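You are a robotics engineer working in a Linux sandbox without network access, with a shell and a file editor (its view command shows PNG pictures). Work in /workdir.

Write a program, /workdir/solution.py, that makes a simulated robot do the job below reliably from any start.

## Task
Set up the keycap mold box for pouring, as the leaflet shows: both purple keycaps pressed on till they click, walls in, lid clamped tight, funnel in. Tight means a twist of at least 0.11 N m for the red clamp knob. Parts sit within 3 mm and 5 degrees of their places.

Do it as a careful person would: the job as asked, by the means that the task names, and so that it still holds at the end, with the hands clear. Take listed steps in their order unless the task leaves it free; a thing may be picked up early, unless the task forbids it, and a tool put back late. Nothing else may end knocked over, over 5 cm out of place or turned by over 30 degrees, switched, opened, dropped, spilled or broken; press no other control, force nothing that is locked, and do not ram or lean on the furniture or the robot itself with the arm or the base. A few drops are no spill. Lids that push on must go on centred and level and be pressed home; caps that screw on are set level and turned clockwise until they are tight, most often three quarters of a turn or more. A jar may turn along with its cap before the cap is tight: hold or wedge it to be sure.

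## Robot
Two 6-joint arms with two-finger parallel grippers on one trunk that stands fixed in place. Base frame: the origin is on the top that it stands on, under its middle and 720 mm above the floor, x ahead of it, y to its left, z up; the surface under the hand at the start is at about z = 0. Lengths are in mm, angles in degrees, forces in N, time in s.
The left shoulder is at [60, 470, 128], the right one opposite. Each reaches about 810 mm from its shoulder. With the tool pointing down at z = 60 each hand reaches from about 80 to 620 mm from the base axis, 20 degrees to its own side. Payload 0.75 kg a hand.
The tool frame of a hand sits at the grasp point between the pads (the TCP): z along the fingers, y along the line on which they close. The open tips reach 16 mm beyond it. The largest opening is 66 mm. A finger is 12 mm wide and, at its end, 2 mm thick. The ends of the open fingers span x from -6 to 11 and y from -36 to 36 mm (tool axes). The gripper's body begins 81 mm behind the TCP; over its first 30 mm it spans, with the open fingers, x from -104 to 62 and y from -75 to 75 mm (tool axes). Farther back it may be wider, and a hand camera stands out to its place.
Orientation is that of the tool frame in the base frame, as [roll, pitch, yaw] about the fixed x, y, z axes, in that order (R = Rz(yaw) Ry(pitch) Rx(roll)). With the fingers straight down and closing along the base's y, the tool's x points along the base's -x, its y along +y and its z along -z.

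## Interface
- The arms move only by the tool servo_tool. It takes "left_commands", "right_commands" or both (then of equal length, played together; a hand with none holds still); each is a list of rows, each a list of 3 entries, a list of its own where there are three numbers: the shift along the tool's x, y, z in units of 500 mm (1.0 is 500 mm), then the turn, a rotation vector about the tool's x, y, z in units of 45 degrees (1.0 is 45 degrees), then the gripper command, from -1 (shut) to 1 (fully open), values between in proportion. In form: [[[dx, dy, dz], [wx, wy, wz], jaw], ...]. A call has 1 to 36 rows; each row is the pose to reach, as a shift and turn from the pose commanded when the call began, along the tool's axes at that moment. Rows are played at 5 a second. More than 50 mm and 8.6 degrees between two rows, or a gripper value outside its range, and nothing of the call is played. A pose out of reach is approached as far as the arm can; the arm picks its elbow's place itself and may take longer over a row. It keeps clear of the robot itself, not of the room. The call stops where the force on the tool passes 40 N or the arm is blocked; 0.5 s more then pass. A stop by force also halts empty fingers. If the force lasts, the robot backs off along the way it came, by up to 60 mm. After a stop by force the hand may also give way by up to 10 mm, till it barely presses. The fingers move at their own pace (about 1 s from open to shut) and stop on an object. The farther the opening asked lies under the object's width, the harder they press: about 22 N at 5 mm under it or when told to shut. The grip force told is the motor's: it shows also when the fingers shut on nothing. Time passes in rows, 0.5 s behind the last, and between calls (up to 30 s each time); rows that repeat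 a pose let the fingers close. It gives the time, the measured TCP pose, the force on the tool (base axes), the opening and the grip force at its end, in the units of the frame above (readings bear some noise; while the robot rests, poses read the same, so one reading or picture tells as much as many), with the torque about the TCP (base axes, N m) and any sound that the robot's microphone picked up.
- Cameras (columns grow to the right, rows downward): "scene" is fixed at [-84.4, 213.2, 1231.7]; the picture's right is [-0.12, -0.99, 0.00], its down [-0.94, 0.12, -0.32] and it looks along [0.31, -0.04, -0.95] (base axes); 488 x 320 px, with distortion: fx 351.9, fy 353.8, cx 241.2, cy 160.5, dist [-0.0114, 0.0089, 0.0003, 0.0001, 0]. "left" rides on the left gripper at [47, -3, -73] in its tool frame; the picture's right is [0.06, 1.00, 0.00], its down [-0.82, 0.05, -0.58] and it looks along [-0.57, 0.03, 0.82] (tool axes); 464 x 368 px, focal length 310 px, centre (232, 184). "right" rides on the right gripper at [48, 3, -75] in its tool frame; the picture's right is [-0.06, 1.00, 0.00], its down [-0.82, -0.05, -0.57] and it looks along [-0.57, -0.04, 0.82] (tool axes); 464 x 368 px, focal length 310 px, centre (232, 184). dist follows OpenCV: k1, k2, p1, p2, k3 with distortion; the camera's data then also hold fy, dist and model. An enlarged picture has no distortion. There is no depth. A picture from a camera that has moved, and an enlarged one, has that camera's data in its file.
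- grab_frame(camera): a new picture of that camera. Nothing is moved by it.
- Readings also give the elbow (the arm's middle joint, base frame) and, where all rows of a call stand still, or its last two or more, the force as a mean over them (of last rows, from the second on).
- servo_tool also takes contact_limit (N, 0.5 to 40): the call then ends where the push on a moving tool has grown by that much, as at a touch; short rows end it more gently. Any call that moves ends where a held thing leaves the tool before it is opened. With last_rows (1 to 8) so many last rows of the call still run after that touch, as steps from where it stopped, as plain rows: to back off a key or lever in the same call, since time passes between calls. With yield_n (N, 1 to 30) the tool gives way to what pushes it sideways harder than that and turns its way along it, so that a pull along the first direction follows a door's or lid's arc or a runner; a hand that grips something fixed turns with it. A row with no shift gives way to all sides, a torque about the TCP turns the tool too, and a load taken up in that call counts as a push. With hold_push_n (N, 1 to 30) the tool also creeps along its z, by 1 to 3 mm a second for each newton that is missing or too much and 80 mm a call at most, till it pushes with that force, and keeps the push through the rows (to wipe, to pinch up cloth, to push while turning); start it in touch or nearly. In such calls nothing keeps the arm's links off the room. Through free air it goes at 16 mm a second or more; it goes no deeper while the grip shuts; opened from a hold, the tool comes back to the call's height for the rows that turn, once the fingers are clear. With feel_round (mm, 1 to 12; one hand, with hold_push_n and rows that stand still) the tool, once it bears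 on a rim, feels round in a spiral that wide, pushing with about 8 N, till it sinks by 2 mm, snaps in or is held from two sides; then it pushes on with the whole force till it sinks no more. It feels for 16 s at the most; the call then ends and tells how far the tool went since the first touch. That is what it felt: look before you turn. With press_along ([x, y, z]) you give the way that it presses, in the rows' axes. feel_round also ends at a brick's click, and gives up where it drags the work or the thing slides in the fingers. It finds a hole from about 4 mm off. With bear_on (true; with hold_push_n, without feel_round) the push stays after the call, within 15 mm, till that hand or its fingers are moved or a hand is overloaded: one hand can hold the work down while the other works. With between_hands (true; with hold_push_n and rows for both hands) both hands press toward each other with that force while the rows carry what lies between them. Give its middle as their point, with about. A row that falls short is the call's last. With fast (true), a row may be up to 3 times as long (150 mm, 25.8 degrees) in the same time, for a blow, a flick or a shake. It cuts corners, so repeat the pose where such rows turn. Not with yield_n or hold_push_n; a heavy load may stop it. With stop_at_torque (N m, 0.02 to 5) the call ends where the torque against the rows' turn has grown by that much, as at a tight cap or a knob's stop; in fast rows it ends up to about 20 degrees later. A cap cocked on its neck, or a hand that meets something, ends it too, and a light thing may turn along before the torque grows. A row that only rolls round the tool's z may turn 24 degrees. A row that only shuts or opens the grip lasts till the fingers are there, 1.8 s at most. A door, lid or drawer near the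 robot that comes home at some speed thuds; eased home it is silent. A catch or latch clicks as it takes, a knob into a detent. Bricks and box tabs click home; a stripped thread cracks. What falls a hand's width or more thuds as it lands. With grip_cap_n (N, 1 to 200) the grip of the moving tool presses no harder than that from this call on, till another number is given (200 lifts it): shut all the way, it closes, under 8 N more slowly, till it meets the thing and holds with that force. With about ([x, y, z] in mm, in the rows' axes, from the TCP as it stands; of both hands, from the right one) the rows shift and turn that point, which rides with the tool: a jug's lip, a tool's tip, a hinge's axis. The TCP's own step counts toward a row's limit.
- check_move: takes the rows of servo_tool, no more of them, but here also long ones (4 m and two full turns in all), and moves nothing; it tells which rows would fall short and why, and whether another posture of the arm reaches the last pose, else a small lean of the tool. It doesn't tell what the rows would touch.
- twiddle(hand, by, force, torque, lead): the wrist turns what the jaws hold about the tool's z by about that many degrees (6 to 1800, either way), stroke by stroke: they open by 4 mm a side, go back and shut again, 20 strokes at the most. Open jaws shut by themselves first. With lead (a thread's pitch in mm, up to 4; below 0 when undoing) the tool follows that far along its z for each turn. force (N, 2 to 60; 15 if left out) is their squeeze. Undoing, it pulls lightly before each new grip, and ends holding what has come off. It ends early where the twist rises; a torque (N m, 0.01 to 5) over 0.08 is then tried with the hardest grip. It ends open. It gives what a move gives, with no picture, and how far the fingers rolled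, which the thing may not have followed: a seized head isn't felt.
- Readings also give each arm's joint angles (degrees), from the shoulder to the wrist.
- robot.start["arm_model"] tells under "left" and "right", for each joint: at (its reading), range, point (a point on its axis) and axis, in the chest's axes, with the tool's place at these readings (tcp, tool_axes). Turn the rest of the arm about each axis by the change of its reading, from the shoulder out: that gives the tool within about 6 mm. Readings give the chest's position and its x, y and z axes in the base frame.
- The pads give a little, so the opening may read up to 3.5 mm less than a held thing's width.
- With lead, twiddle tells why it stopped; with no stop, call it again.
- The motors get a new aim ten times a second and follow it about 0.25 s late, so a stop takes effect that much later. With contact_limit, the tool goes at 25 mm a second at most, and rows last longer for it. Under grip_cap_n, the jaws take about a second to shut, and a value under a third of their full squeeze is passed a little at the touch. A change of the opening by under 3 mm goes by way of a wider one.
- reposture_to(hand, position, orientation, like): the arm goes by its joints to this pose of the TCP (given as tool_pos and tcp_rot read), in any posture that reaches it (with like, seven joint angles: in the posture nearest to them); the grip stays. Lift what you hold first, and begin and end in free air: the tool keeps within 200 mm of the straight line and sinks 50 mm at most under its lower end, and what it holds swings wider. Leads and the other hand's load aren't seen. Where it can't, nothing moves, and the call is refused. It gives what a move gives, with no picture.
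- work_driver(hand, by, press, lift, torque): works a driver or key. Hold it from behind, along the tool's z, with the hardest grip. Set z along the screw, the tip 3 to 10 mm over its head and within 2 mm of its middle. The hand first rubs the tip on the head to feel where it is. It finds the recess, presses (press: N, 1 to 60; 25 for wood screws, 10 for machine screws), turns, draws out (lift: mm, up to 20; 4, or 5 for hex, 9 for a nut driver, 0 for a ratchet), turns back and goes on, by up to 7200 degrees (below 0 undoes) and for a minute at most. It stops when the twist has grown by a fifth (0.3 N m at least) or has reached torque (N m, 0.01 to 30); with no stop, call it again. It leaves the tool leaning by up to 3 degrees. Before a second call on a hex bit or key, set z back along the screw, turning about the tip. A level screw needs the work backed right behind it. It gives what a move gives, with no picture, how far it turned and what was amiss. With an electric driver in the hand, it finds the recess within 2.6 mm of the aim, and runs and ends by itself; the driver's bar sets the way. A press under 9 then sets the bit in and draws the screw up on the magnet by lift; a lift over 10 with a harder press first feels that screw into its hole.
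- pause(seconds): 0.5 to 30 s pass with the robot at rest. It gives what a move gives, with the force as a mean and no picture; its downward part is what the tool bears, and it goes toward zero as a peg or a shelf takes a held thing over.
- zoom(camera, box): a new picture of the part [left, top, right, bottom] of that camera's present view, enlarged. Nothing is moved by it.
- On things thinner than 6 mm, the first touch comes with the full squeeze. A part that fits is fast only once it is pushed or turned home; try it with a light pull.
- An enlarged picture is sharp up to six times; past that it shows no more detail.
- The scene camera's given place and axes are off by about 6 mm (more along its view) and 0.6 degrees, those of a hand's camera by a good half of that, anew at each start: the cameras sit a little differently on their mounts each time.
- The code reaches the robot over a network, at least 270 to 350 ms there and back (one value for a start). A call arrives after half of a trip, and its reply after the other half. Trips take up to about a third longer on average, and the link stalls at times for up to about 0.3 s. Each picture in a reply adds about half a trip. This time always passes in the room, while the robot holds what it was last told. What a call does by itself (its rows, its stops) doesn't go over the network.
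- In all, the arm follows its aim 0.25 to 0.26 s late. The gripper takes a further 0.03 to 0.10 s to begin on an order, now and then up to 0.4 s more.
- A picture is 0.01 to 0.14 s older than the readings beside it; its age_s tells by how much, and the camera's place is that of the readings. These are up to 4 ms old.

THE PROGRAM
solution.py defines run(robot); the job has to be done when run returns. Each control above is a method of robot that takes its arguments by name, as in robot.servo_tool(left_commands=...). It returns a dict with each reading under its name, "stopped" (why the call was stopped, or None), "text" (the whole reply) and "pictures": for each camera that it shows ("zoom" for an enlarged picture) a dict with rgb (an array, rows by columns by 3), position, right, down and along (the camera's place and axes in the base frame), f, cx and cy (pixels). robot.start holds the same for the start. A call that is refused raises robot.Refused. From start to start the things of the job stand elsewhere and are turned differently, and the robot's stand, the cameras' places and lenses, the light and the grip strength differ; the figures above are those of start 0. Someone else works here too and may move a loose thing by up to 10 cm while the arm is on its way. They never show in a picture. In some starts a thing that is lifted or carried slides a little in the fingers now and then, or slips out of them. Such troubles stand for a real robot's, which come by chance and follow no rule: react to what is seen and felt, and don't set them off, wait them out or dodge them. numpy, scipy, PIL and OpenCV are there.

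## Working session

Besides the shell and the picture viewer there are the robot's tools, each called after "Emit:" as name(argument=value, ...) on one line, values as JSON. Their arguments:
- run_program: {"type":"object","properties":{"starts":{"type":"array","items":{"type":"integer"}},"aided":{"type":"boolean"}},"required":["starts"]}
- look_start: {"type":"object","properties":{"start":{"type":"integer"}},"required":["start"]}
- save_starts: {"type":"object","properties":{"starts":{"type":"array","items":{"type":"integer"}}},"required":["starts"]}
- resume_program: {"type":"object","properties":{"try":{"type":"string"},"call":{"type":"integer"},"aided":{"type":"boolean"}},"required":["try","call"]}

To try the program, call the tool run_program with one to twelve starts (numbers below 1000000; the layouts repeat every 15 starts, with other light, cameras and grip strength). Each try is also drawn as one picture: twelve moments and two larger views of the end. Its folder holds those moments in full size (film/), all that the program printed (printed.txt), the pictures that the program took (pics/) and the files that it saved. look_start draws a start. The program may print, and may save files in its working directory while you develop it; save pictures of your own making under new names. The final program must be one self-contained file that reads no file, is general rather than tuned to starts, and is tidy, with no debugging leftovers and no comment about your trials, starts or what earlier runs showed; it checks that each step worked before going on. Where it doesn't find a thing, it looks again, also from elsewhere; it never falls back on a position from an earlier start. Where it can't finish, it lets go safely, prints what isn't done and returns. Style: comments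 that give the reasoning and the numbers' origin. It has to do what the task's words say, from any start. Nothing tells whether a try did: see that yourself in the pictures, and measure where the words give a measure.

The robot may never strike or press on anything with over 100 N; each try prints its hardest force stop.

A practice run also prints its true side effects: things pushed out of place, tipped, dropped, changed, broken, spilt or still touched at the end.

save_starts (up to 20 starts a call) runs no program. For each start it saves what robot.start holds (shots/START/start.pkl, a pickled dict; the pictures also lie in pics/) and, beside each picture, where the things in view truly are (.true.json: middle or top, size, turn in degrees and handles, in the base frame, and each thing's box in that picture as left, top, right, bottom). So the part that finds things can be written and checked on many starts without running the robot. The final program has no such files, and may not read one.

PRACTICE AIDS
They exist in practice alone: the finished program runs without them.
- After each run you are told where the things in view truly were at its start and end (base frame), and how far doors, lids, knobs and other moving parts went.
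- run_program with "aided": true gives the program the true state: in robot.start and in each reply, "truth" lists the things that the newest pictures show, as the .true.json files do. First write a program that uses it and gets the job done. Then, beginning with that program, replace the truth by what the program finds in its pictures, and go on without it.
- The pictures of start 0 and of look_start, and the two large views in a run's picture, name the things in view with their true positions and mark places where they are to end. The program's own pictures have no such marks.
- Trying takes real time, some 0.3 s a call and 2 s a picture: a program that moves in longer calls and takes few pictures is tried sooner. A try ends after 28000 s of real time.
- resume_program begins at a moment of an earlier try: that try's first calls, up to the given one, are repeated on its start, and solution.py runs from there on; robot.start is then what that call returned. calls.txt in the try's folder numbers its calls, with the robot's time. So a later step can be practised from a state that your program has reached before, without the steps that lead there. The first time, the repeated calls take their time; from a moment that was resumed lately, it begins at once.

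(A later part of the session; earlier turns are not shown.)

```bash
cd /workdir/dev; cat p5_chain.py p6_arm.py
```

```text
# ======================================================================================
# The arms
# ======================================================================================

# Waist, shoulder, elbow, forearm roll, wrist bend and wrist roll; the third reading is no joint.
JOINTS = [0, 1, 3, 4, 5, 6]
# Planned poses keep about 10 degrees from the joints' stops, and away from a straight elbow or
# wrist, where a small move of the tool needs a large one of the joints.
LOWEST = np.array([-160, -90, 28, -95, 20, -163])
HIGHEST = np.array([160, 64, 168, 95, 116, 163])


class Chain:
    """The geometry of one arm. With all joints at zero it points up, the elbow kinked forward."""

    def __init__(self, model, chest):
        _, self.shoulder, elbow, _, wrist, _ = np.array(model["point"])[JOINTS] + chest
        self.upper, self.fore = norm(elbow - self.shoulder), norm(wrist - elbow)
        self.hand = norm(np.array(model["tcp"]) + chest - wrist)
        self.kink = model["at"][3] - angle(elbow - self.shoulder, wrist - elbow)

    def forward(self, q):
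        return (shift(*self.shoulder) @ turn(EZ, -q[0]) @ turn(EY, q[1] + self.kink) @ shift(z=self.upper)
                @ turn(EY, q[2] - self.kink) @ shift(z=self.fore)
                @ turn(EZ, -q[3]) @ turn(EY, q[4]) @ turn(EZ, -q[5]) @ shift(z=self.hand))

    def inverse(self, T):
        """The joint angles for a tool pose, elbow up. Out of reach, the arm is stretched toward it."""
        wrist = T[:3, 3] - self.hand * T[:3, 2] - self.shoulder
        cosine = (wrist @ wrist - self.upper ** 2 - self.fore ** 2) / (2 * self.upper * self.fore)
        bend = np.arccos(np.clip(cosine, -1, 1))
        slope = (np.arctan2(norm(wrist[:2]), wrist[2])
                 - np.arctan2(self.fore * np.sin(bend), self.upper + self.fore * np.cos(bend)))
        M = (turn(EY, -np.degrees(slope + bend)) @ turn(EZ, -heading(wrist)) @ T)[:3, :3]
        return np.array([-heading(wrist), np.degrees(slope) - self.kink, np.degrees(bend) + self.kink,
                         -heading(M[:2, 2]), angle(M[:, 2], EZ), -heading((-M[2, 0], M[2, 1]))])


# A joint rests short of its aim: by its sag under the arm's weight, and by its slack against its
# last motion, from friction. Degrees, from comparing aims with readings after free moves; the
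# shoulder's figures hold at 400 mm of reach and grow with it.
SAG = np.array([0.0, -0.95, -0.42, 0.0, 0.0, 0.05])
SLACK = np.array([0.18, 0.66, 0.42, 0.18, 0.24, 0.2])


class Trouble(Exception):
    """A step went wrong; the text says how."""


class Arm:
    """One arm and its camera. Poses are true ones: the readings with the joints' offsets added."""

    def __init__(self, robot, side):
        self.robot, self.side = robot, side
        self.chain = Chain(robot.start["arm_model"][side], robot.start["chest position"])
        self.offsets = np.zeros(6)
        self.read(robot.start)
        self.aim = self.joints + self.lag(self.joints)      # what the motors are believed to have been told last
        self.goal = self.pose               # where that aim was meant to bring the tool
        self.jaw = OPEN
        self.load = None                    # the part in the fingers, with its pose in the tool's frame
        self.grasp = None                   # the grasp in which it was taken
        self.clicked = False                # whether the microphone has picked up a click
        self.given_mount = inv(self.pose) @ given_camera(robot.start["pictures"][side])
        self.mount = self.given_mount
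        self.frame = Picture(robot.start["pictures"][side], np.eye(4))

    def read(self, reply):
        rotation = Rotation.from_euler("xyz", reply[self.side + "_tcp_rot"], degrees=True).as_matrix()
        self.joints = self.chain.inverse(pose(rotation, reply[self.side + "_tool_pos"]))
        self.opening = reply[self.side + "_gripper_width"]
        self.reply = reply

    @property
    def pose(self):
        return self.chain.forward(self.joints + self.offsets)

    def solve(self, T):
        return self.chain.inverse(T) - self.offsets

    def room(self, T):
        """How many degrees the joints have to spare at a pose; below zero it is out of reach."""
        q = self.solve(T)
        return min((q - LOWEST).min(), (HIGHEST - q).min())

    def play(self, aims, **options):
        """Send joint aims as rows, within the rows' limits. Tells whether all were played."""
        poses = [self.chain.forward(self.aim)]
        for aim in aims:
            poses += line(poses[-1], self.chain.forward(aim), 48, 8.2)
        for first in range(0, len(poses) - 1, 36):
            if not self.send([inv(poses[first]) @ T for T in poses[first + 1:first + 37]], **options):
                return False
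        self.aim = aims[-1]
        return True

    def send(self, steps, **options):
        """Play poses, given from the one last commanded, as one call. Tells whether all were played."""
        jaw = float(np.clip(2 * self.jaw / OPEN - 1, -1, 1))
        rows = [[(T[:3, 3] / 500).tolist(), (np.degrees(rotvec(T)) / 45).tolist(), jaw] for T in steps]
        self.read(self.robot.servo_tool(**{self.side + "_commands": rows}, **options))
        self.clicked |= any(word in str(self.reply.get("heard")) for word in ("snap", "click"))
        if self.reply.get("heard"): note("HEARD", self.reply["heard"])
        if self.reply["stopped"]:
            note("STOP", self.reply["stopped"])
            self.aim, self.goal = self.joints + self.lag(self.joints), self.pose
        return not self.reply["stopped"]

    def roll(self, degrees, rate, **options):
        """Turn the wrist alone, clockwise seen from behind, by `rate` degrees a row. Tells whether it got through."""
        while abs(degrees) > 0.1:
            part = np.clip(degrees, -min(170, 35 * rate), min(170, 35 * rate))
            angles = np.linspace(0, part, int(np.ceil(abs(part) / rate)) + 1)[1:]
            if not self.send([turn(EZ, a) for a in angles], **options):
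                return False
            self.aim, self.goal = self.aim - np.r_[np.zeros(5), part], self.pose
            degrees -= part
        return True

    @property
    def twist(self):
        """The torque (N m) against a clockwise roll, with the wrist's own friction."""
        return -float(self.pose[:3, 2] @ self.reply[self.side + "_torque"])

    def lag(self, q, way=0):
        """How far past q to aim for the joints to come to q, moving this way (each from -1 to 1)."""
        reach = self.chain.upper * np.sin(np.radians(q[1] + self.chain.kink)) + self.chain.fore * np.sin(np.radians(q[1] + q[2]))
        return (SAG + SLACK * way) * np.array([1, max(reach, 200) / 400, 1, 1, 1, 1])

    def play_freely(self, aims):
        if not self.play(aims):
            raise Trouble(f"the {self.side} arm was stopped on its way ({self.reply['stopped']})")

    def follow(self, path):
        """Go through joint positions in free air, aiming past each by what the joints fall short."""
        ways = np.clip(np.diff([self.joints] + list(path), axis=0) / 0.2, -1, 1)
        aims = [q + self.lag(q, way) for q, way in zip(path, ways)]
        self.play_freely(aims + aims[-1:])
        # The robot doesn't tell its aim, but in free air that lies within the slack of the reading.
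        self.aim = np.clip(self.aim, *(self.joints + self.lag(self.joints, way) for way in (-1, 1)))
        self.goal = self.pose

    def move(self, T, step=30.0):
        """Go straight to a pose in free air, `step` mm a row."""
        self.follow([self.solve(P) for P in line(self.pose, T, step)])

    def approach(self, T, back):
        """Come to a pose exactly, from `back` (a vector) before it.

        Friction makes small reversals unpredictable, so every joint comes from one side, in ever
        shorter steps, and each step is corrected by what the one before fell short.
        """
        goal = self.solve(T)
        lead = self.solve(shift(*back) @ T) - goal
        side = np.where(np.abs(lead) > SLACK, np.sign(lead), np.where(self.joints > goal, 1, -1))
        lead = side * np.maximum(np.abs(lead), 3 * SLACK)
        self.move(self.chain.forward(goal + lead + self.offsets))
        bias = self.lag(goal, -side)
        for share in (0.55, 0.27, 0.1, 0.0):
            self.play_freely([goal + share * lead + bias] * 2)
            bias = bias + 0.8 * (goal + share * lead - self.joints)
        self.goal = T

    def go_on(self, *goals, step=2.0):
        """Go on from the last exact goal through others, with the same allowance for the joints' lag.

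        Gives how far the tool stays above the last. On what is in its way it presses with about
        1.4 N for each mm of that; in free air it stays within 1.3 mm.
        """
        bias = self.aim - self.solve(self.goal)
        aims = [self.solve(P) + bias for A, B in zip((self.goal,) + goals, goals) for P in line(A, B, step)]
        self.goal = goals[-1]
        self.play_freely(aims + aims[-1:])
        return self.pose[2, 3] - self.goal[2, 3]

    def set_jaw(self, width):
        """Open or shut the fingers, and give them the second that this takes."""
        self.jaw = width
        self.play_freely([self.aim] * 5)

    def look(self, box=None):
        """A picture from the hand's camera, or an enlarged one of a part of its view."""
        if box is None:
            data = self.robot.grab_frame(camera=self.side)["pictures"][self.side]
        else:
            data = self.robot.zoom(camera=self.side, box=[float(v) for v in box])["pictures"]["zoom"]
        # The picture carries the camera's place by the readings, so these are fresh as well.
        self.joints = self.chain.inverse(given_camera(data) @ inv(self.given_mount))
        picture = Picture(data, self.pose @ self.mount)
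        picture.blockers = [(hand_shape(round(min(self.opening, OPEN))), self.pose)]
        return picture

    def look_at(self, points, margin=20):
        """A picture enlarged so far that these points just fill it, four times at the most."""
        pixels = np.clip(self.frame.project(apply(inv(self.pose @ self.mount), points)), 0, self.frame.size)
        low, high = pixels.min(0) - margin, pixels.max(0) + margin
        half = self.frame.size * np.clip(np.max((high - low) / self.frame.size), 0.25, 1) / 2
        middle = np.clip((low + high) / 2, half, self.frame.size - half)
        return self.look(np.r_[middle - half, middle + half] if half[0] < 0.45 * self.frame.size[0] else None)

    def find_mount(self, picture):
        """Find where the camera truly sits on the hand, from a picture of the open fingers. Tells whether surely."""
        picture.camera, picture.blockers = self.given_mount, []
        starts = [shift(*(self.given_mount[:3, 2] * depth + EY * across))
                  for depth in (-10, 0, 10) for across in (-3, 3)]
        best = max((fit(hand_shape(OPEN), start, picture, 6, (6, 6, 10, 1, 1, 1)) for start in starts),
                   key=lambda found: found.score)
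        self.mount = inv(best.pose) @ self.given_mount
        note("mount", self.side, round(best.score, 2), d6(self.mount, self.given_mount))
        return best.score > 0.8
```

```bash
cd /workdir/dev; cat p7_bench.py
```

```text
# ======================================================================================
# The bench: what stands where, and moving the arms clear of it
# ======================================================================================

WORK_AREA = np.array([[-20, -420], [600, 640]])     # the table top between the arms, as far as they reach
CLEAR_HEIGHT = 90.0                                 # above the studs and above everything that lies about


class Thing:
    """Something on the bench or in the fingers. Its anchor is its pose when that was best known."""

    def __init__(self, shape, T, kind=None, score=1.0):
        self.shape, self.pose, self.anchor, self.kind, self.score = shape, T, T, kind, score

    @property
    def solid(self):
        return self.shape, self.pose

    @property
    def middle(self):
        return apply(self.pose, self.kind.middle if self.kind else (0, 0, 20))

    @property
    def corners(self):
        return apply(self.pose, self.shape.corners)


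def in_work_area(point):
    return bool(np.all((point[:2] > WORK_AREA[0]) & (point[:2] < WORK_AREA[1])))


def far_apart(features, first, count):
    """The indices of up to `count` rows that differ as much as they can, beginning with a given one."""
    chosen = [int(first)]
    while len(chosen) < min(count, len(features)):
        chosen.append(int(np.argmax(np.linalg.norm(features[:, None] - features[chosen], axis=2).min(1))))
    return chosen


def scene_picture(robot):
    """The scene camera's view of the work area, put together from tiles enlarged three times."""
    whole = robot.grab_frame(camera="scene")["pictures"]["scene"]
    coarse = Picture(whole)
    outline = coarse.project([(x, y, z) for x in WORK_AREA[:, 0] for y in WORK_AREA[:, 1] for z in (0, 100)]
                             + [(520, 500, 270)])
    low, high = np.clip([outline.min(0), outline.max(0)], 0, coarse.size - 1).astype(int)
    tile, size = coarse.size / 3, tuple(int(n) for n in 3 * (high - low))
    centre = 3 * (np.array([whole["cx"], whole["cy"]]) - low)
    plain = cv2.resize(coarse.rgb[low[1]:high[1], low[0]:high[0]], size).astype(np.float32)
    canvas = plain.copy()
    counts = np.ceil((high - low) / tile - 0.05).astype(int)
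    for corner in itertools.product(*(np.linspace(low[a], max(high[a] - tile[a], low[a]), counts[a]) for a in (0, 1))):
        corner = np.minimum(corner, coarse.size - tile)
        part = robot.zoom(camera="scene", box=np.r_[corner, corner + tile].tolist())["pictures"]["zoom"]
        ratio = 3 * whole["f"] / part["f"]
        warp = np.c_[ratio * np.eye(2), centre - 0.5 - ratio * (np.array([part["cx"], part["cy"]]) - 0.5)]
        image = cv2.warpAffine(part["rgb"][:, :, :3], warp, size, flags=cv2.INTER_CUBIC, borderMode=cv2.BORDER_REPLICATE)
        covered = cv2.dilate(cv2.warpAffine(np.ones(part["rgb"].shape[:2], np.uint8), warp, size), np.ones((7, 7))) > 0
        # Each tile has its own exposure; the plain picture gives a common one.
        canvas[covered] = image[covered] * np.median((plain[covered].sum(1) + 1) / (image[covered].sum(1) + 1.0))
    return Picture(dict(whole, rgb=np.clip(canvas, 0, 255).astype(np.uint8), f=3 * whole["f"], cx=centre[0], cy=centre[1]))


class Bench:
    def __init__(self, robot):
        self.robot = robot
        self.arms = [Arm(robot, side) for side in ("left", "right")]
        self.trunk = Thing(trunk_shape(), np.eye(4))
        self.leaflet = self.board = self.mold = None        # the mold is the base with all that is on it
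        self.loose = []
        self.fitted = []                    # (kind, place) of the parts on the mold
        self.mirages = []                   # the parts that the scene camera showed and a hand's did not
        self.scene_error = np.eye(4)

    # ---------------------------------------------------------------- room to move

    def things(self, without=None):
        return [thing for thing in [self.trunk, self.leaflet, self.board, self.mold] + self.loose
                if thing is not None and thing is not without]

    def clearance(self, T, opening, without=None, load=None):
        """How far (up to 40 mm) the hand at a pose, with what it carries, is from everything."""
        near = apply(T, finger_points(round(opening)))
        if load is not None:
            near = np.vstack([near, apply(T, load.corners)])
        body = apply(T, BODY_POINTS)
        gap = min(near[:, 2].min(), body[:, 2].min() - 2, 40)
        for thing in self.things(without):
            back = inv(thing.pose)
            # The body's points are 15 mm apart, and the leaflet's place is known only roughly.
            spare = 15 if thing is self.leaflet else 0
            gap = min(gap, thing.shape.distance(apply(back, near), 40 + spare) - spare,
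                      thing.shape.distance(apply(back, body), 46 + spare) - 6 - spare)
        return gap

    def inside_board(self, points):
        """How far points are inside the board's outline; below zero they are over the table."""
        return np.min(BOARD_HALF - np.abs(apply(inv(self.board.pose), points)[..., :2]), axis=-1)

    def ground(self, point):
        """The height of what lies under a point: the table, the board or the mold."""
        heights = np.arange(0, 75, 0.5)
        column = apply(inv(self.mold.pose), np.c_[np.tile(point[:2], (len(heights), 1)), heights])
        return max((heights * (self.mold.shape.gaps(column) < 0.2)).max(), BOARD_TOP * (self.inside_board(point) > 0))

    def on_rails(self, thing):
        return thing.kind is LID and norm(apply(inv(self.board.pose), thing.middle)[:2] - RAILS) < 30

    def height(self, thing):
        """How far a thing seems to float above the table or the board."""
        corners = thing.corners
        points = np.vstack([a + (corners - a) * share for a in corners[:8] for share in np.linspace(0.1, 1, 10)])
        return (points[:, 2] - BOARD_TOP * (self.inside_board(points) > 0)).min() - thing.shape.corners[:, 2].min()

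    def travel(self, arm, T):
        """Bring the hand to a pose above the things, lifting the arm on the way as far as it needs."""
        start, goal = arm.joints, arm.solve(T)
        count = int(np.ceil(max(np.abs(goal - start).max() / 7, apart(arm.pose, T)[0] / 36, 1)))
        best = None
        for lift in (0, 4, 8, 14, 22, 32):
            raised = np.array([0, -lift, 0, 0, lift * (max(start[4], goal[4]) + lift < 120), 0])
            steps = int(np.ceil(lift / 4))
            path = [*np.linspace(start, start + raised, steps + 1), *np.linspace(start + raised, goal + raised, count + 1)[1:],
                    *np.linspace(goal + raised, goal, steps + 1)[1:]]
            poses = [arm.chain.forward(q + arm.offsets) for q in path]
            gaps = [min(self.clearance(P, arm.jaw, load=arm.load), P[2, 3] - 60) for P in poses]
            margin = min(gaps) - min(gaps[0] - 2, gaps[-1] - 2, 20)
            if best is None or margin > best[0]:
                best = margin, path
            if margin > 0:
                break
        if best[0] < 0: note("tight travel", best[0])
        arm.follow(best[1][1:])
        if apart(arm.pose, T)[0] > 25:
            raise Trouble(f"the {arm.side} arm didn't get where it was sent")

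    def park(self, arm):
        """Draw the arm in over its own side, out of the other's way and of the scene camera's view."""
        out = np.sign(arm.chain.shoulder[1])
        T = shift(*arm.chain.shoulder[:2], 300) @ turn(EZ, 55 * out) @ shift(x=190) @ turn(EY, 180)
        if apart(arm.pose, T)[0] > 30:
            self.travel(arm, T)

    def use(self, arm):
        """Make room for an arm by parking the other."""
        for other in self.arms:
            if other is not arm:
                self.park(other)

    def viewpoints(self, arm, target, distance):
        """Poses, clear of everything, in which the hand's camera has a point just above the fingertips."""
        sight = arm.mount[:3, :3] @ arm.frame.ray((arm.frame.centre[0], 95))
        poses = []
        for yaw, (pitch, roll) in itertools.product(range(0, 360, 30), ((0, 0), (-22, 12), (-22, -12), (18, 0), (-35, 0))):
            T = turn(EZ, yaw) @ turn(EY, 180 + pitch) @ turn(EX, roll)
            T = shift(*(target - apply(T, arm.mount[:3, 3] + distance * sight))) @ T
            if arm.room(T) > 2 and T[2, 3] > CLEAR_HEIGHT + TIP_Z and self.clearance(T, OPEN, load=arm.load) > 25:
                poses.append(T)
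        return poses

    # ---------------------------------------------------------------- looking

    def overview(self):
        """The scene camera's picture, with both arms out of the way."""
        for arm in self.arms:
            self.park(arm)
        picture = scene_picture(self.robot)
        picture.camera = self.scene_error @ picture.camera
        return picture

    def views(self, point, count, distance=215):
        """Pictures of a point from up to `count` sides, the steepest first, by the arm that gets round it best."""
        arm, poses = max(((arm, self.viewpoints(arm, point, distance)) for arm in self.arms),
                         key=lambda choice: len(choice[1]))
        eyes = np.array([(T @ arm.mount)[:3, 3] for T in poses])
        for index in far_apart(eyes, eyes[:, 2].argmax(), count) if poses else ():
            self.use(arm)
            arm.jaw = OPEN if arm.load is None else 0
            self.travel(arm, poses[index])
            yield arm.look()

    def survey(self):
        """Find what the scene camera shows. Its place is only roughly known, so all is 20 mm off at worst."""
        def seek(shape, *where):
            found = search(shape, picture, *where)
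            return Thing(shape, found.pose, score=found.score)

        picture = self.overview()
        facing = turn(EZ, -90)      # the leaflet and the board stand so that the robot can read them
        self.leaflet = seek(leaflet_shape(), shift(520, 450, 0) @ facing, (130, 230), range(-24, 25, 3), 8)
        self.board = seek(board_shape(), shift(290, 100, 0) @ facing, (130, 230), range(-18, 19, 2), 8)
        self.board.pose = flat(self.board.pose)
        self.mold = seek(base_shape(), shift(240, 80, 5), (220, 280), range(0, 180, 6), 6)
        self.loose = []
        for kind in KINDS:
            self.notice(kind, picture)
        note("survey", [round(t.score, 2) for t in self.things()[1:4]], [(t.kind.name, round(t.score, 2), round(tilt(t.pose))) for t in self.loose])
        show(picture, [t.solid for t in self.things()[1:]], "scene")

    def notice(self, kind, picture):
        """Enter the loose parts of one kind that a picture shows, and return them."""
        def level_at(pixel):
            for level in self.mold.pose[2, 3] + np.array([LID_TOP, LID_LEVEL, PLATE_TOP]):
                if abs(self.ground(picture.on_level(pixel, level + 5)) - level) < 4.5:
                    return level
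            return BOARD_TOP / 2

        close = bool(picture.blockers)      # whether it is a hand's picture
        if kind is LID:     # it is as white as the table, so only its edges tell
            around = shift(*picture.on_level(picture.size / 2, 12)) if close else shift(280, 60, 12)
            fits = [search(kind.shape, picture, around, (130, 130) if close else (220, 360), range(0, 180, 5), 6)]
            least = 0.55 if close else 0.45
        else:
            # The leaflet has pictures of the parts, and parts that are in their places are not loose.
            ignored = [(kind.shape, self.mold.pose @ place) for other, place in self.fitted if other is kind]
            fits = spot(kind, picture, level_at, [self.mold.solid], ignored + [self.leaflet.solid])
            least = 0.25 if close else 0.12
        seen = [Thing(kind.shape, found.pose, kind, found.score) for found in fits if found.score > least]
        seen = [new for new in seen if in_work_area(new.middle)
                and (close or all(old.kind is not kind or norm(old.middle - new.middle) > 20 for old in self.mirages))]
        self.loose = [old for old in self.loose if old.kind is not kind
                      or all(norm(old.middle - new.middle) > 28 for new in seen)] + seen
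        return seen

    def settle(self, thing, picture, reach):
        """Refine a loose part's pose. A picture tells depth and tilt poorly, so resting on something is preferred."""
        def refined(start, spread):
            return fit(kind.shape, start, picture, reach, spread, kind.paint, [self.mold.solid])

        kind = thing.kind
        free = refined(thing.pose, (6, 6, 6, 12, 12, 12))
        middle = apply(free.pose, kind.middle)
        pixel, choices = picture.project(middle), [(free.score - 0.1, free)]
        note("  free", round(free.score, 2), free.count, d6(free.pose, thing.pose), "tilt", tilt(free.pose), "z", free.pose[2, 3])
        levels = {self.ground(middle)} | ({0, BOARD_TOP} if abs(self.inside_board(middle)) < 30 else set())
        for level in [RAIL_TOP] if self.on_rails(thing) else levels:
            found = refined(on_ray(kind, kind.levelled(free.pose), picture, pixel, level), (6, 6, 0.4, 0.2, 0.2, 8))
            choices.append((found.score, found))
            note("  level", level, round(found.score, 2), d6(found.pose, thing.pose), "z", found.pose[2, 3])
        gap = self.height(Thing(kind.shape, free.pose))
        if abs(gap) < 9:        # it may lean on the board's edge
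            start = shift(*(picture.on_level(pixel, middle[2] - gap) - middle)) @ free.pose
            found = refined(start, (6, 6, 0.4, 6, 6, 8))
            choices.append((found.score - 0.07, found))
            note("  leaning", round(found.score, 2), d6(found.pose, thing.pose), "tilt", tilt(found.pose))
        best = max(choices, key=lambda choice: choice[0])[1]
        thing.pose, thing.score = best.pose, best.score

    def locate(self, thing, picture, span, others=()):
        """Fit the mold or the lid anew in a hand's picture, searching up to `span` mm round its place.

        Tells whether it was found.
        """
        # Pushed about, it keeps its height and tilt, which one picture tells poorly.
        level = swing(thing.pose[:3, 2], thing.anchor[:3, 2]) @ thing.pose
        start = pose(level[:3, :3], (*thing.pose[:2, 3], thing.anchor[2, 3]))
        best = kept = fit(thing.shape, start, picture, 4, (4, 4, 1, 0.4, 0.4, 2), others=others)
        free = fit(thing.shape, start, picture, 8, (10, 10, 8, 4, 4, 8), others=others)
        for reach, turns, step in ((30, range(-12, 13, 4), 3), (130, range(-90, 90, 5), 5)):
            if max(kept.score, free.score) < 0.62 and reach <= span:
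                other = search(thing.shape, picture, start, (reach, reach), turns, step, others)
                free = max(free, other, key=lambda found: found.score * found.count ** 0.25)
        doubt = np.degrees(np.sqrt(np.linalg.inv(free.weight).diagonal()[3:].max()))
        if free.score > kept.score + 0.08 and doubt < 0.6:
            best = free
        note("  located", round(kept.score, 2), kept.count, d6(kept.pose, thing.pose), "free", round(free.score, 2), round(doubt, 2), d6(free.pose, thing.pose) if best is free else "")
        show(picture, [(thing.shape, best.pose), *others], f"located {best.score:.2f}")
        if best.score < 0.55:
            return False
        if apart(best.pose, thing.anchor)[0] > 10 and best is free:
            thing.anchor = best.pose
        thing.pose = best.pose
        return True

    def seek_mold(self):
        """Find the mold anew after it has been moved. The smallest turn keeps its two ends apart."""
        found = search(self.mold.shape, self.overview(), self.mold.anchor, (170, 170), range(-90, 90, 6), 6)
        note("mold sought", round(found.score, 2), d6(found.pose, self.mold.pose))
        self.mold.pose = found.pose
        if not any(self.locate(self.mold, picture, 130) for picture in self.views(self.mold.middle, 3)):
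            raise Trouble("the mold is not to be seen")

    # ---------------------------------------------------------------- calibrating

    def calibrate(self, arm, gauges):
        """Find the offsets of an arm's joints from pictures of one thing, taken in very different postures.

        Gives the thing that was used, and the shift that its place got.
        """
        self.use(arm)
        distance, thing, poses = max(((distance, thing, self.viewpoints(arm, thing.middle, distance))
                                      for distance in (215, 290) for thing in gauges),
                                     key=lambda choice: min(len(choice[2]), 24))
        if len(poses) < 4:
            raise Trouble(f"the {arm.side} arm reaches nothing to be calibrated on")
        joints = np.array([arm.solve(T) for T in poses]) * [1, 1, 1, 2, 2, 0.5]
        chosen = far_apart(joints, np.argmin(np.abs(joints[:, 3]) + np.abs(joints[:, 5])), 6)
        views, before, misfit = [], thing.pose, np.inf
        for index in chosen[:1] + sorted(chosen[1:], key=lambda i: joints[i, 5]):
            self.travel(arm, poses[index])
            picture = arm.look_at(thing.corners, 70 if len(views) < 2 else 12)
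            found = fit(thing.shape, thing.pose, picture, 7, (8, 8, 8, 6, 6, 6))
            for reach, turns, step in ((30, range(-12, 13, 4), 3), (130, range(-90, 90, 5), 5)):
                if found.score < 0.62:
                    other = search(thing.shape, picture, thing.pose, (reach, reach), turns, step)
                    found = max(found, other, key=lambda one: one.score)
            found = fit(thing.shape, found.pose, picture, 2)
            note("  view", round(found.score, 2), found.count, d6(found.pose, thing.pose))
            if found.score > 0.55:
                # No picture is trusted to better than 0.3 mm and 0.2 degrees.
                spread = np.linalg.inv(found.weight) + np.diag(np.r_[[0.3] * 3, np.radians([0.2] * 3)] ** 2)
                views.append((arm.joints, inv(arm.pose) @ found.pose, np.linalg.cholesky(np.linalg.inv(spread)).T))
                thing.pose = found.pose
                misfit = self.solve_offsets(arm, thing, views)
        note("calibrated", arm.side, distance, thing is self.mold, len(poses), len(views), misfit, arm.offsets, thing.pose[:3, 3], tilt(thing.pose))
        if len(views) < 4 or misfit > 3:
            arm.offsets = np.zeros(6)
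            raise Trouble(f"the {arm.side} arm's pictures don't agree")
        thing.anchor = thing.pose
        return thing, shift(*(thing.pose - before)[:2, 3])

    def solve_offsets(self, arm, thing, views):
        """The offsets with which all views show the thing at one place, resting where it should."""
        usual = np.array([0.5, 0.6, 0.6, 1.0, 1.0, 3.0])      # degrees, from the task's 2 to 6 at the fingers
        guess = thing.pose
        level = RAIL_TOP if self.on_rails(thing) else guess[2, 3] - self.height(thing)

        def misses(x):
            T = nudge(guess, x[6:])
            parts = [root @ difference(arm.chain.forward(q + x[:6]) @ seen, T) for q, seen, root in views]
            return np.concatenate(parts + [x[:6] / usual, [(T[2, 3] - level) / 0.7]])

        result = least_squares(misses, np.r_[arm.offsets, np.zeros(6)], x_scale=[1] * 9 + [0.01] * 3)
        arm.offsets, thing.pose = result.x[:6], nudge(guess, result.x[6:])
        return float(np.sqrt(np.mean(result.fun ** 2)))

    def get_ready(self):
        """Calibrate the cameras and the arms, and find the things."""
        left, right = self.arms
        for arm in self.arms:
            # The black fingers don't show against something dark; the arm is then moved to bare table.
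            if not arm.find_mount(arm.look()):
                note("mount doubtful", arm.side)
                self.park(arm)
                arm.find_mount(arm.look())
        self.survey()
        gauge, error = self.calibrate(right, [self.mold] + [thing for thing in self.loose if thing.kind is LID])
        # The shift of that one thing tells the scene camera's error for all, unless it has been moved.
        if norm(error[:3, 3]) < 28:
            self.scene_error = error @ self.scene_error
            for thing in self.things(gauge)[1:]:
                thing.pose = error @ thing.pose
        self.calibrate(left, [self.mold])
```

```bash
cd /workdir/dev; cat p8_job.py rec.py build.sh n.sh
```

```text
# ======================================================================================
# Planning how a part gets to its place
# ======================================================================================

Plan = collections.namedtuple("Plan", "cost arm grasp pick opening")
RELEASE = 6.0       # how much wider than a part the fingers open to let go of it
KNOB_OPENING = 37.0
# Ways to get the fingers round a part, for ever tighter spots: the room on each side of the part,
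# how far the fingertips may stop short by coming to rest on something, and what that costs.
SQUEEZES = [(7.5, 0, 0), (4.5, 0, 1.5), (2.8, 0, 4), (4.5, 3.8, 8)]


def above(T, low):
    """T raised so far that `low`, the height of its load's lowest point, clears everything."""
    return shift(z=max(CLEAR_HEIGHT - low, 25)) @ T


def drawn_back(T):
    """The tool drawn back along its fingers till their tips clear everything."""
    return T @ shift(z=-np.clip((CLEAR_HEIGHT + TIP_Z - T[2, 3]) / max(-T[2, 2], 0.6), 50, 110))


def strain(arm, poses):
    """What it costs an arm to take these poses: nothing with joints to spare, no end out of reach."""
    room = np.inf
    for T in poses:
        room = min(room, arm.room(T))
        if room < 0:
            return np.inf
    return max(12 - room, 0) / 6 + abs(arm.solve(poses[0])[5]) / 300


def points_down(T):
    """Whether the fingers are at most 56 degrees from straight down, with the jaws about level."""
    return T[2, 2] < -0.56 and abs(T[2, 1]) < 0.55


class Planner(Bench):
    def pick_options(self, arm, thing, grasp, without):
        """The cheapest way for an arm to take a thing in one grasp: cost, tool pose, opening."""
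        options = []
        for T in filter(points_down, (thing.pose @ twin @ grasp.pose for twin in thing.kind.twins)):
            cost = strain(arm, [T, drawn_back(T), shift(z=60) @ T]) + abs(T[2, 1]) * 6
            if cost < np.inf:
                options.append((cost + np.abs(arm.solve(T) - arm.joints)[3:].max() / 200, T))
        best = np.inf, None, None
        sunk = np.clip(-self.height(thing), 0, 5) if options else 0
        for (cost, T), (spare, give, price) in itertools.product(sorted(options, key=lambda option: option[0]), SQUEEZES):
            cost, opening, P = cost + price, min(grasp.width + 2 * spare, OPEN), shift(z=sunk + give) @ T
            if cost < best[0] and all(self.clearance(P @ shift(z=-back), opening, without) > 1.2 for back in (0, 8, 30, 80)):
                cost += max(6 - self.clearance(shift(z=4) @ P, opening, without), 0) / 2
                if cost < best[0]:
                    best = cost, T, opening
        return best

    def place_options(self, arm, kind, held, width, target, without=None, least=0.4):
        """The cheapest way to bring a held part (its pose in the tool's frame) to a target: cost, twin."""
        best = np.inf, None
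        opening, low = min(width + RELEASE, OPEN), apply(target, kind.shape.corners)[:, 2].min()
        for twin in kind.twins:
            T = target @ twin @ inv(held)
            path = [T, above(T, low), shift(z=kind.entry + 25) @ T, drawn_back(T)]
            cost = strain(arm, path) + abs(T[2, 1]) * 6 if points_down(T) else np.inf
            if cost < best[0] and all(self.clearance(P, opening, without) > least for P in path):
                cost += max(4 - self.clearance(shift(z=3) @ T, opening, without), 0) / 2
                if cost < best[0]:
                    best = cost, twin
        return best

    def stations(self, thing):
        """Poses in which a part may be set down: on free spots near it, near the mold and between the arms."""
        kind = thing.kind
        # The spots lie on the board and on the table in front of it and behind it.
        points = apply(self.board.pose, list(itertools.product(range(-260, 261, 20), range(-180, 181, 20), [0])))
        points = points[points[:, 0] > 110]
        inside = self.inside_board(points)
        points[:, 2] = BOARD_TOP * (inside > 0)
        gaps = [other.shape.gaps(apply(inv(other.pose), points + 9 * EZ))
                for other in self.things(thing) if other is not self.board]
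        on_racks = self.board.shape.gaps(apply(inv(self.board.pose), points + 9 * EZ)) < 1
        gaps.append(np.linalg.norm(points[:, None] - points[on_racks], axis=2).min(1, initial=200) + 10)
        room = np.min(gaps + [np.abs(inside) + 25], axis=0) - kind.radius
        free = points[room > min(35, room.max() - 10)]
        spots = {np.linalg.norm(free - near, axis=1).argmin() for near in (thing.middle, self.mold.middle, (280, 0, 0))}
        return [Thing(kind.shape, kind.resting(attitude, free[spot]), kind)
                for spot in spots for rest in kind.rests for attitude in kind.attitudes(rest, 30)]

    def holds(self, kind):
        return list(itertools.product(self.arms, sorted(kind.grasps, key=lambda grasp: grasp.cost)))

    def finishing_cost(self, arm, grasp, thing, place):
        if not grasp.direct:
            return np.inf
        return self.place_options(arm, thing.kind, inv(grasp.pose), grasp.width, self.mold.pose @ place, thing)[0]

    def detours(self, thing, place):
        """Ways by stations, worked out back from the place.

        Gives the stations, what it costs to go on from each, and what it costs to go on from each hold.
        """
        stations, holds = self.stations(thing), self.holds(thing.kind)
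        links = np.array([[self.pick_options(arm, station, grasp, thing)[0] + grasp.cost for arm, grasp in holds]
                          for station in stations])
        onward = np.array([self.finishing_cost(arm, grasp, thing, place) for arm, grasp in holds])
        for _ in range(4):
            leaving = (links + onward).min(1) + 10
            onward = np.minimum(onward, (links + leaving[:, None]).min(0))
        return stations, leaving, onward

    def plan(self, thing, place):
        """How to take a part so that it gets to its place at the least cost, or None."""
        holds = self.holds(thing.kind)

        def cheapest(onward):
            best = Plan(np.inf, None, None, None, None)
            for index, (arm, grasp) in enumerate(holds):
                if grasp.cost < best.cost and (cost := grasp.cost + onward(index)) < best.cost:
                    taking, T, opening = self.pick_options(arm, thing, grasp, thing)
                    if cost + taking < best.cost:
                        best = Plan(cost + taking, arm, grasp, T, opening)
            return best if best.arm else None

        return (cheapest(lambda index: self.finishing_cost(*holds[index], thing, place))
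                or cheapest(self.detours(thing, place)[2].__getitem__))

    def station_for(self, arm, place):
        """Where to set down the held part so that it gets on best, or None."""
        load, best = arm.load, (np.inf, None)
        stations, leaving, _ = self.detours(Thing(load.shape, arm.pose @ load.pose, load.kind), place)
        for cost, station in sorted(zip(np.minimum(leaving, 100), stations), key=lambda way: way[0]):
            if cost < best[0]:
                putting, twin = self.place_options(arm, load.kind, load.pose, arm.grasp.width, station.pose, least=-2)
                if cost + putting < best[0]:
                    best = cost + putting, station.pose @ twin
        return best[1]

    def roll_range(self, arm, T):
        """The widest range of the wrist's roll, in steps of 5 degrees, that keeps the hand at a knob clear."""
        q = arm.solve(T)

        def clear(roll):
            P = arm.chain.forward(np.r_[q[:5], roll] + arm.offsets)
            return all(arm.room(Q) > 0 and self.clearance(Q, KNOB_OPENING, self.mold) > 4 for Q in (P, drawn_back(P)))

        runs = [list(rolls) for free, rolls in itertools.groupby(range(-160, 161, 5), clear) if free]
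        return max(runs, key=len, default=[])


import pickle, time, os
LOG = []
class Rec:
    """development recorder"""
    def __init__(s, robot): s._r = robot; s.start = robot.start; s.Refused = robot.Refused; s.truth = {}; s.note(robot.start); s.n = 0
    def note(s, r):
        for a in (r.get('truth') or []): s.truth[(a['name'], a.get('id', tuple(np.round(a['centre'], -1))))] = a
    def __getattr__(s, name):
        f = getattr(s._r, name)
        def call(**kw):
            r = f(**kw); s.n += 1; s.last = r
            LOG.append(dict(n=s.n, call=name, kw={k: v for k, v in kw.items() if 'commands' not in k}, r={k: v for k, v in r.items() if k != 'pictures'}))
            return r
        return call
def keep(name, obj): pickle.dump(obj, open(name + '.pkl', 'wb'))
def pic_data(p): return dict(rgb=p.rgb, f=p.f, cx=p.centre[0] + .5, cy=p.centre[1] + .5, position=p.eye, right=p.camera[:3, 0], down=p.camera[:3, 1], along=p.camera[:3, 2])
np.set_printoptions(precision=2, suppress=True, linewidth=200)
def tool_at(x, y, z, yaw=0, lean=0): return shift(x, y, z) @ turn(EZ, yaw) @ turn(EY, 180 + lean)
def d6(A, B): return difference(A, B) * [1, 1, 1, 57.3, 57.3, 57.3]
NOTES = []
ROBOT = []
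def note(*a):
    with open('notes.txt', 'a') as f: print(ROBOT[0].n if ROBOT else '', *[round(float(x), 2) if isinstance(x, float) else x for x in a], file=f)
SHOWN = []
def show(picture, items, text=''):
    k = len(SHOWN); SHOWN.append(1); im = cv2.resize(picture.rgb, None, fx=1.5, fy=1.5, interpolation=cv2.INTER_CUBIC)
    for j, (shape, T) in enumerate(items):
        pl, px, ac, to, rim, _ = visible_edges(shape, T, picture, [it for i, it in enumerate(items) if i != j])
        for p in px[::2]: cv2.circle(im, tuple(np.round(((p + 0.5) * 1.5 - 0.5) * 16).astype(int)), 13, [(0, 255, 0), (255, 255, 0), (255, 0, 255), (0, 255, 255)][j % 4], -1, cv2.LINE_AA, 4)
    cv2.putText(im, f'{k} {text}', (4, im.shape[0] - 8), 0, .6, (255, 255, 255), 2)
    cv2.imwrite(f'v{k:03d}.jpg', im[:, :, ::-1]); note(f'v{k:03d}', text)
    keep(f'v{k:03d}', dict(pic=pic_data(picture), items=[T for s, T in items], tool=picture.blockers[0][1] if picture.blockers else None, opening=2 * abs(picture.blockers[0][0].edges[0, 1]) if picture.blockers else None, text=text))

NAMES = {'keycap': 'keycap', 'long wall': 'long mold', 'short wall': 'short mold', 'lid': 'mold lid', 'knob': 'knob', 'funnel': 'funnel'}
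def truth(thing, arm, mold=None, held=None):
    tr = ROBOT[0].last.get('truth')
    if not tr: return
    mid = thing.middle if mold is None else apply(arm.pose, thing.middle if held is None else apply(held, thing.kind.middle))
    c = [a for a in tr if NAMES[thing.kind.name] in a['name']]
    if not c: return
    a = min(c, key=lambda a: norm(mid - a['centre'])); b = [b for b in tr if 'box base' in b['name']]
    if mold is None or not b: return note('    TRUE', a['centre'], a['yaw'], a['tilt'], 'est-true', mid - a['centre'])
    b = b[0]; rel = apply(turn(EZ, -b['yaw']), np.array(a['centre']) - b['centre']) + [0, 0, 33]
    note('    TRUE rel', rel, 'yaw', a['yaw'] - b['yaw'], 'tilt', a['tilt'], 'base', b['centre'], b['yaw'], b['tilt'], 'est rel', apply(inv(mold.pose), mid))
DUMPS = []
def dump(J):
    DUMPS.append(1)
    if J.mold is None: return
    keep(f'state{len(DUMPS)}', dict(arms=[dict(offsets=a.offsets, mount=a.mount, joints=a.joints) for a in J.arms], leaflet=J.leaflet.pose, board=J.board.pose, mold=J.mold.pose,
        loose=[(t.kind.name, t.pose, t.score) for t in J.loose], fitted=[(k.name, p) for k, p in J.fitted]))
def run(robot):
    robot = Rec(robot); ROBOT.append(robot)
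    try: work(robot)
    finally: keep('log', LOG)
#!/bin/bash
# build.sh extra... : library modules + extras -> solution.py
cd /workdir/dev
python3 - "$@" <<'P'
import sys,glob
parts=[open(f).read().strip('\n') for f in sorted(glob.glob('p[0-9]*.py'))+sys.argv[1:]]
open('/workdir/solution.py','w').write('\n\n\n'.join(parts)+'\n')
P
python3 -m pyflakes /workdir/solution.py 2>/dev/null | head; python3 -c "import ast;ast.parse(open('/workdir/solution.py').read())"
#!/bin/bash
# n.sh run from to [grep -v pattern]
awk -v a=$2 -v b=$3 '$1>=a && $1<=b' /workdir/runs/$1*/notes.txt | sed 's/np.float64//g; s/  */ /g; s/\[ /[/g; s/ \]/]/g' | grep -Ev "${4:-^$}" | cut -c1-150
```

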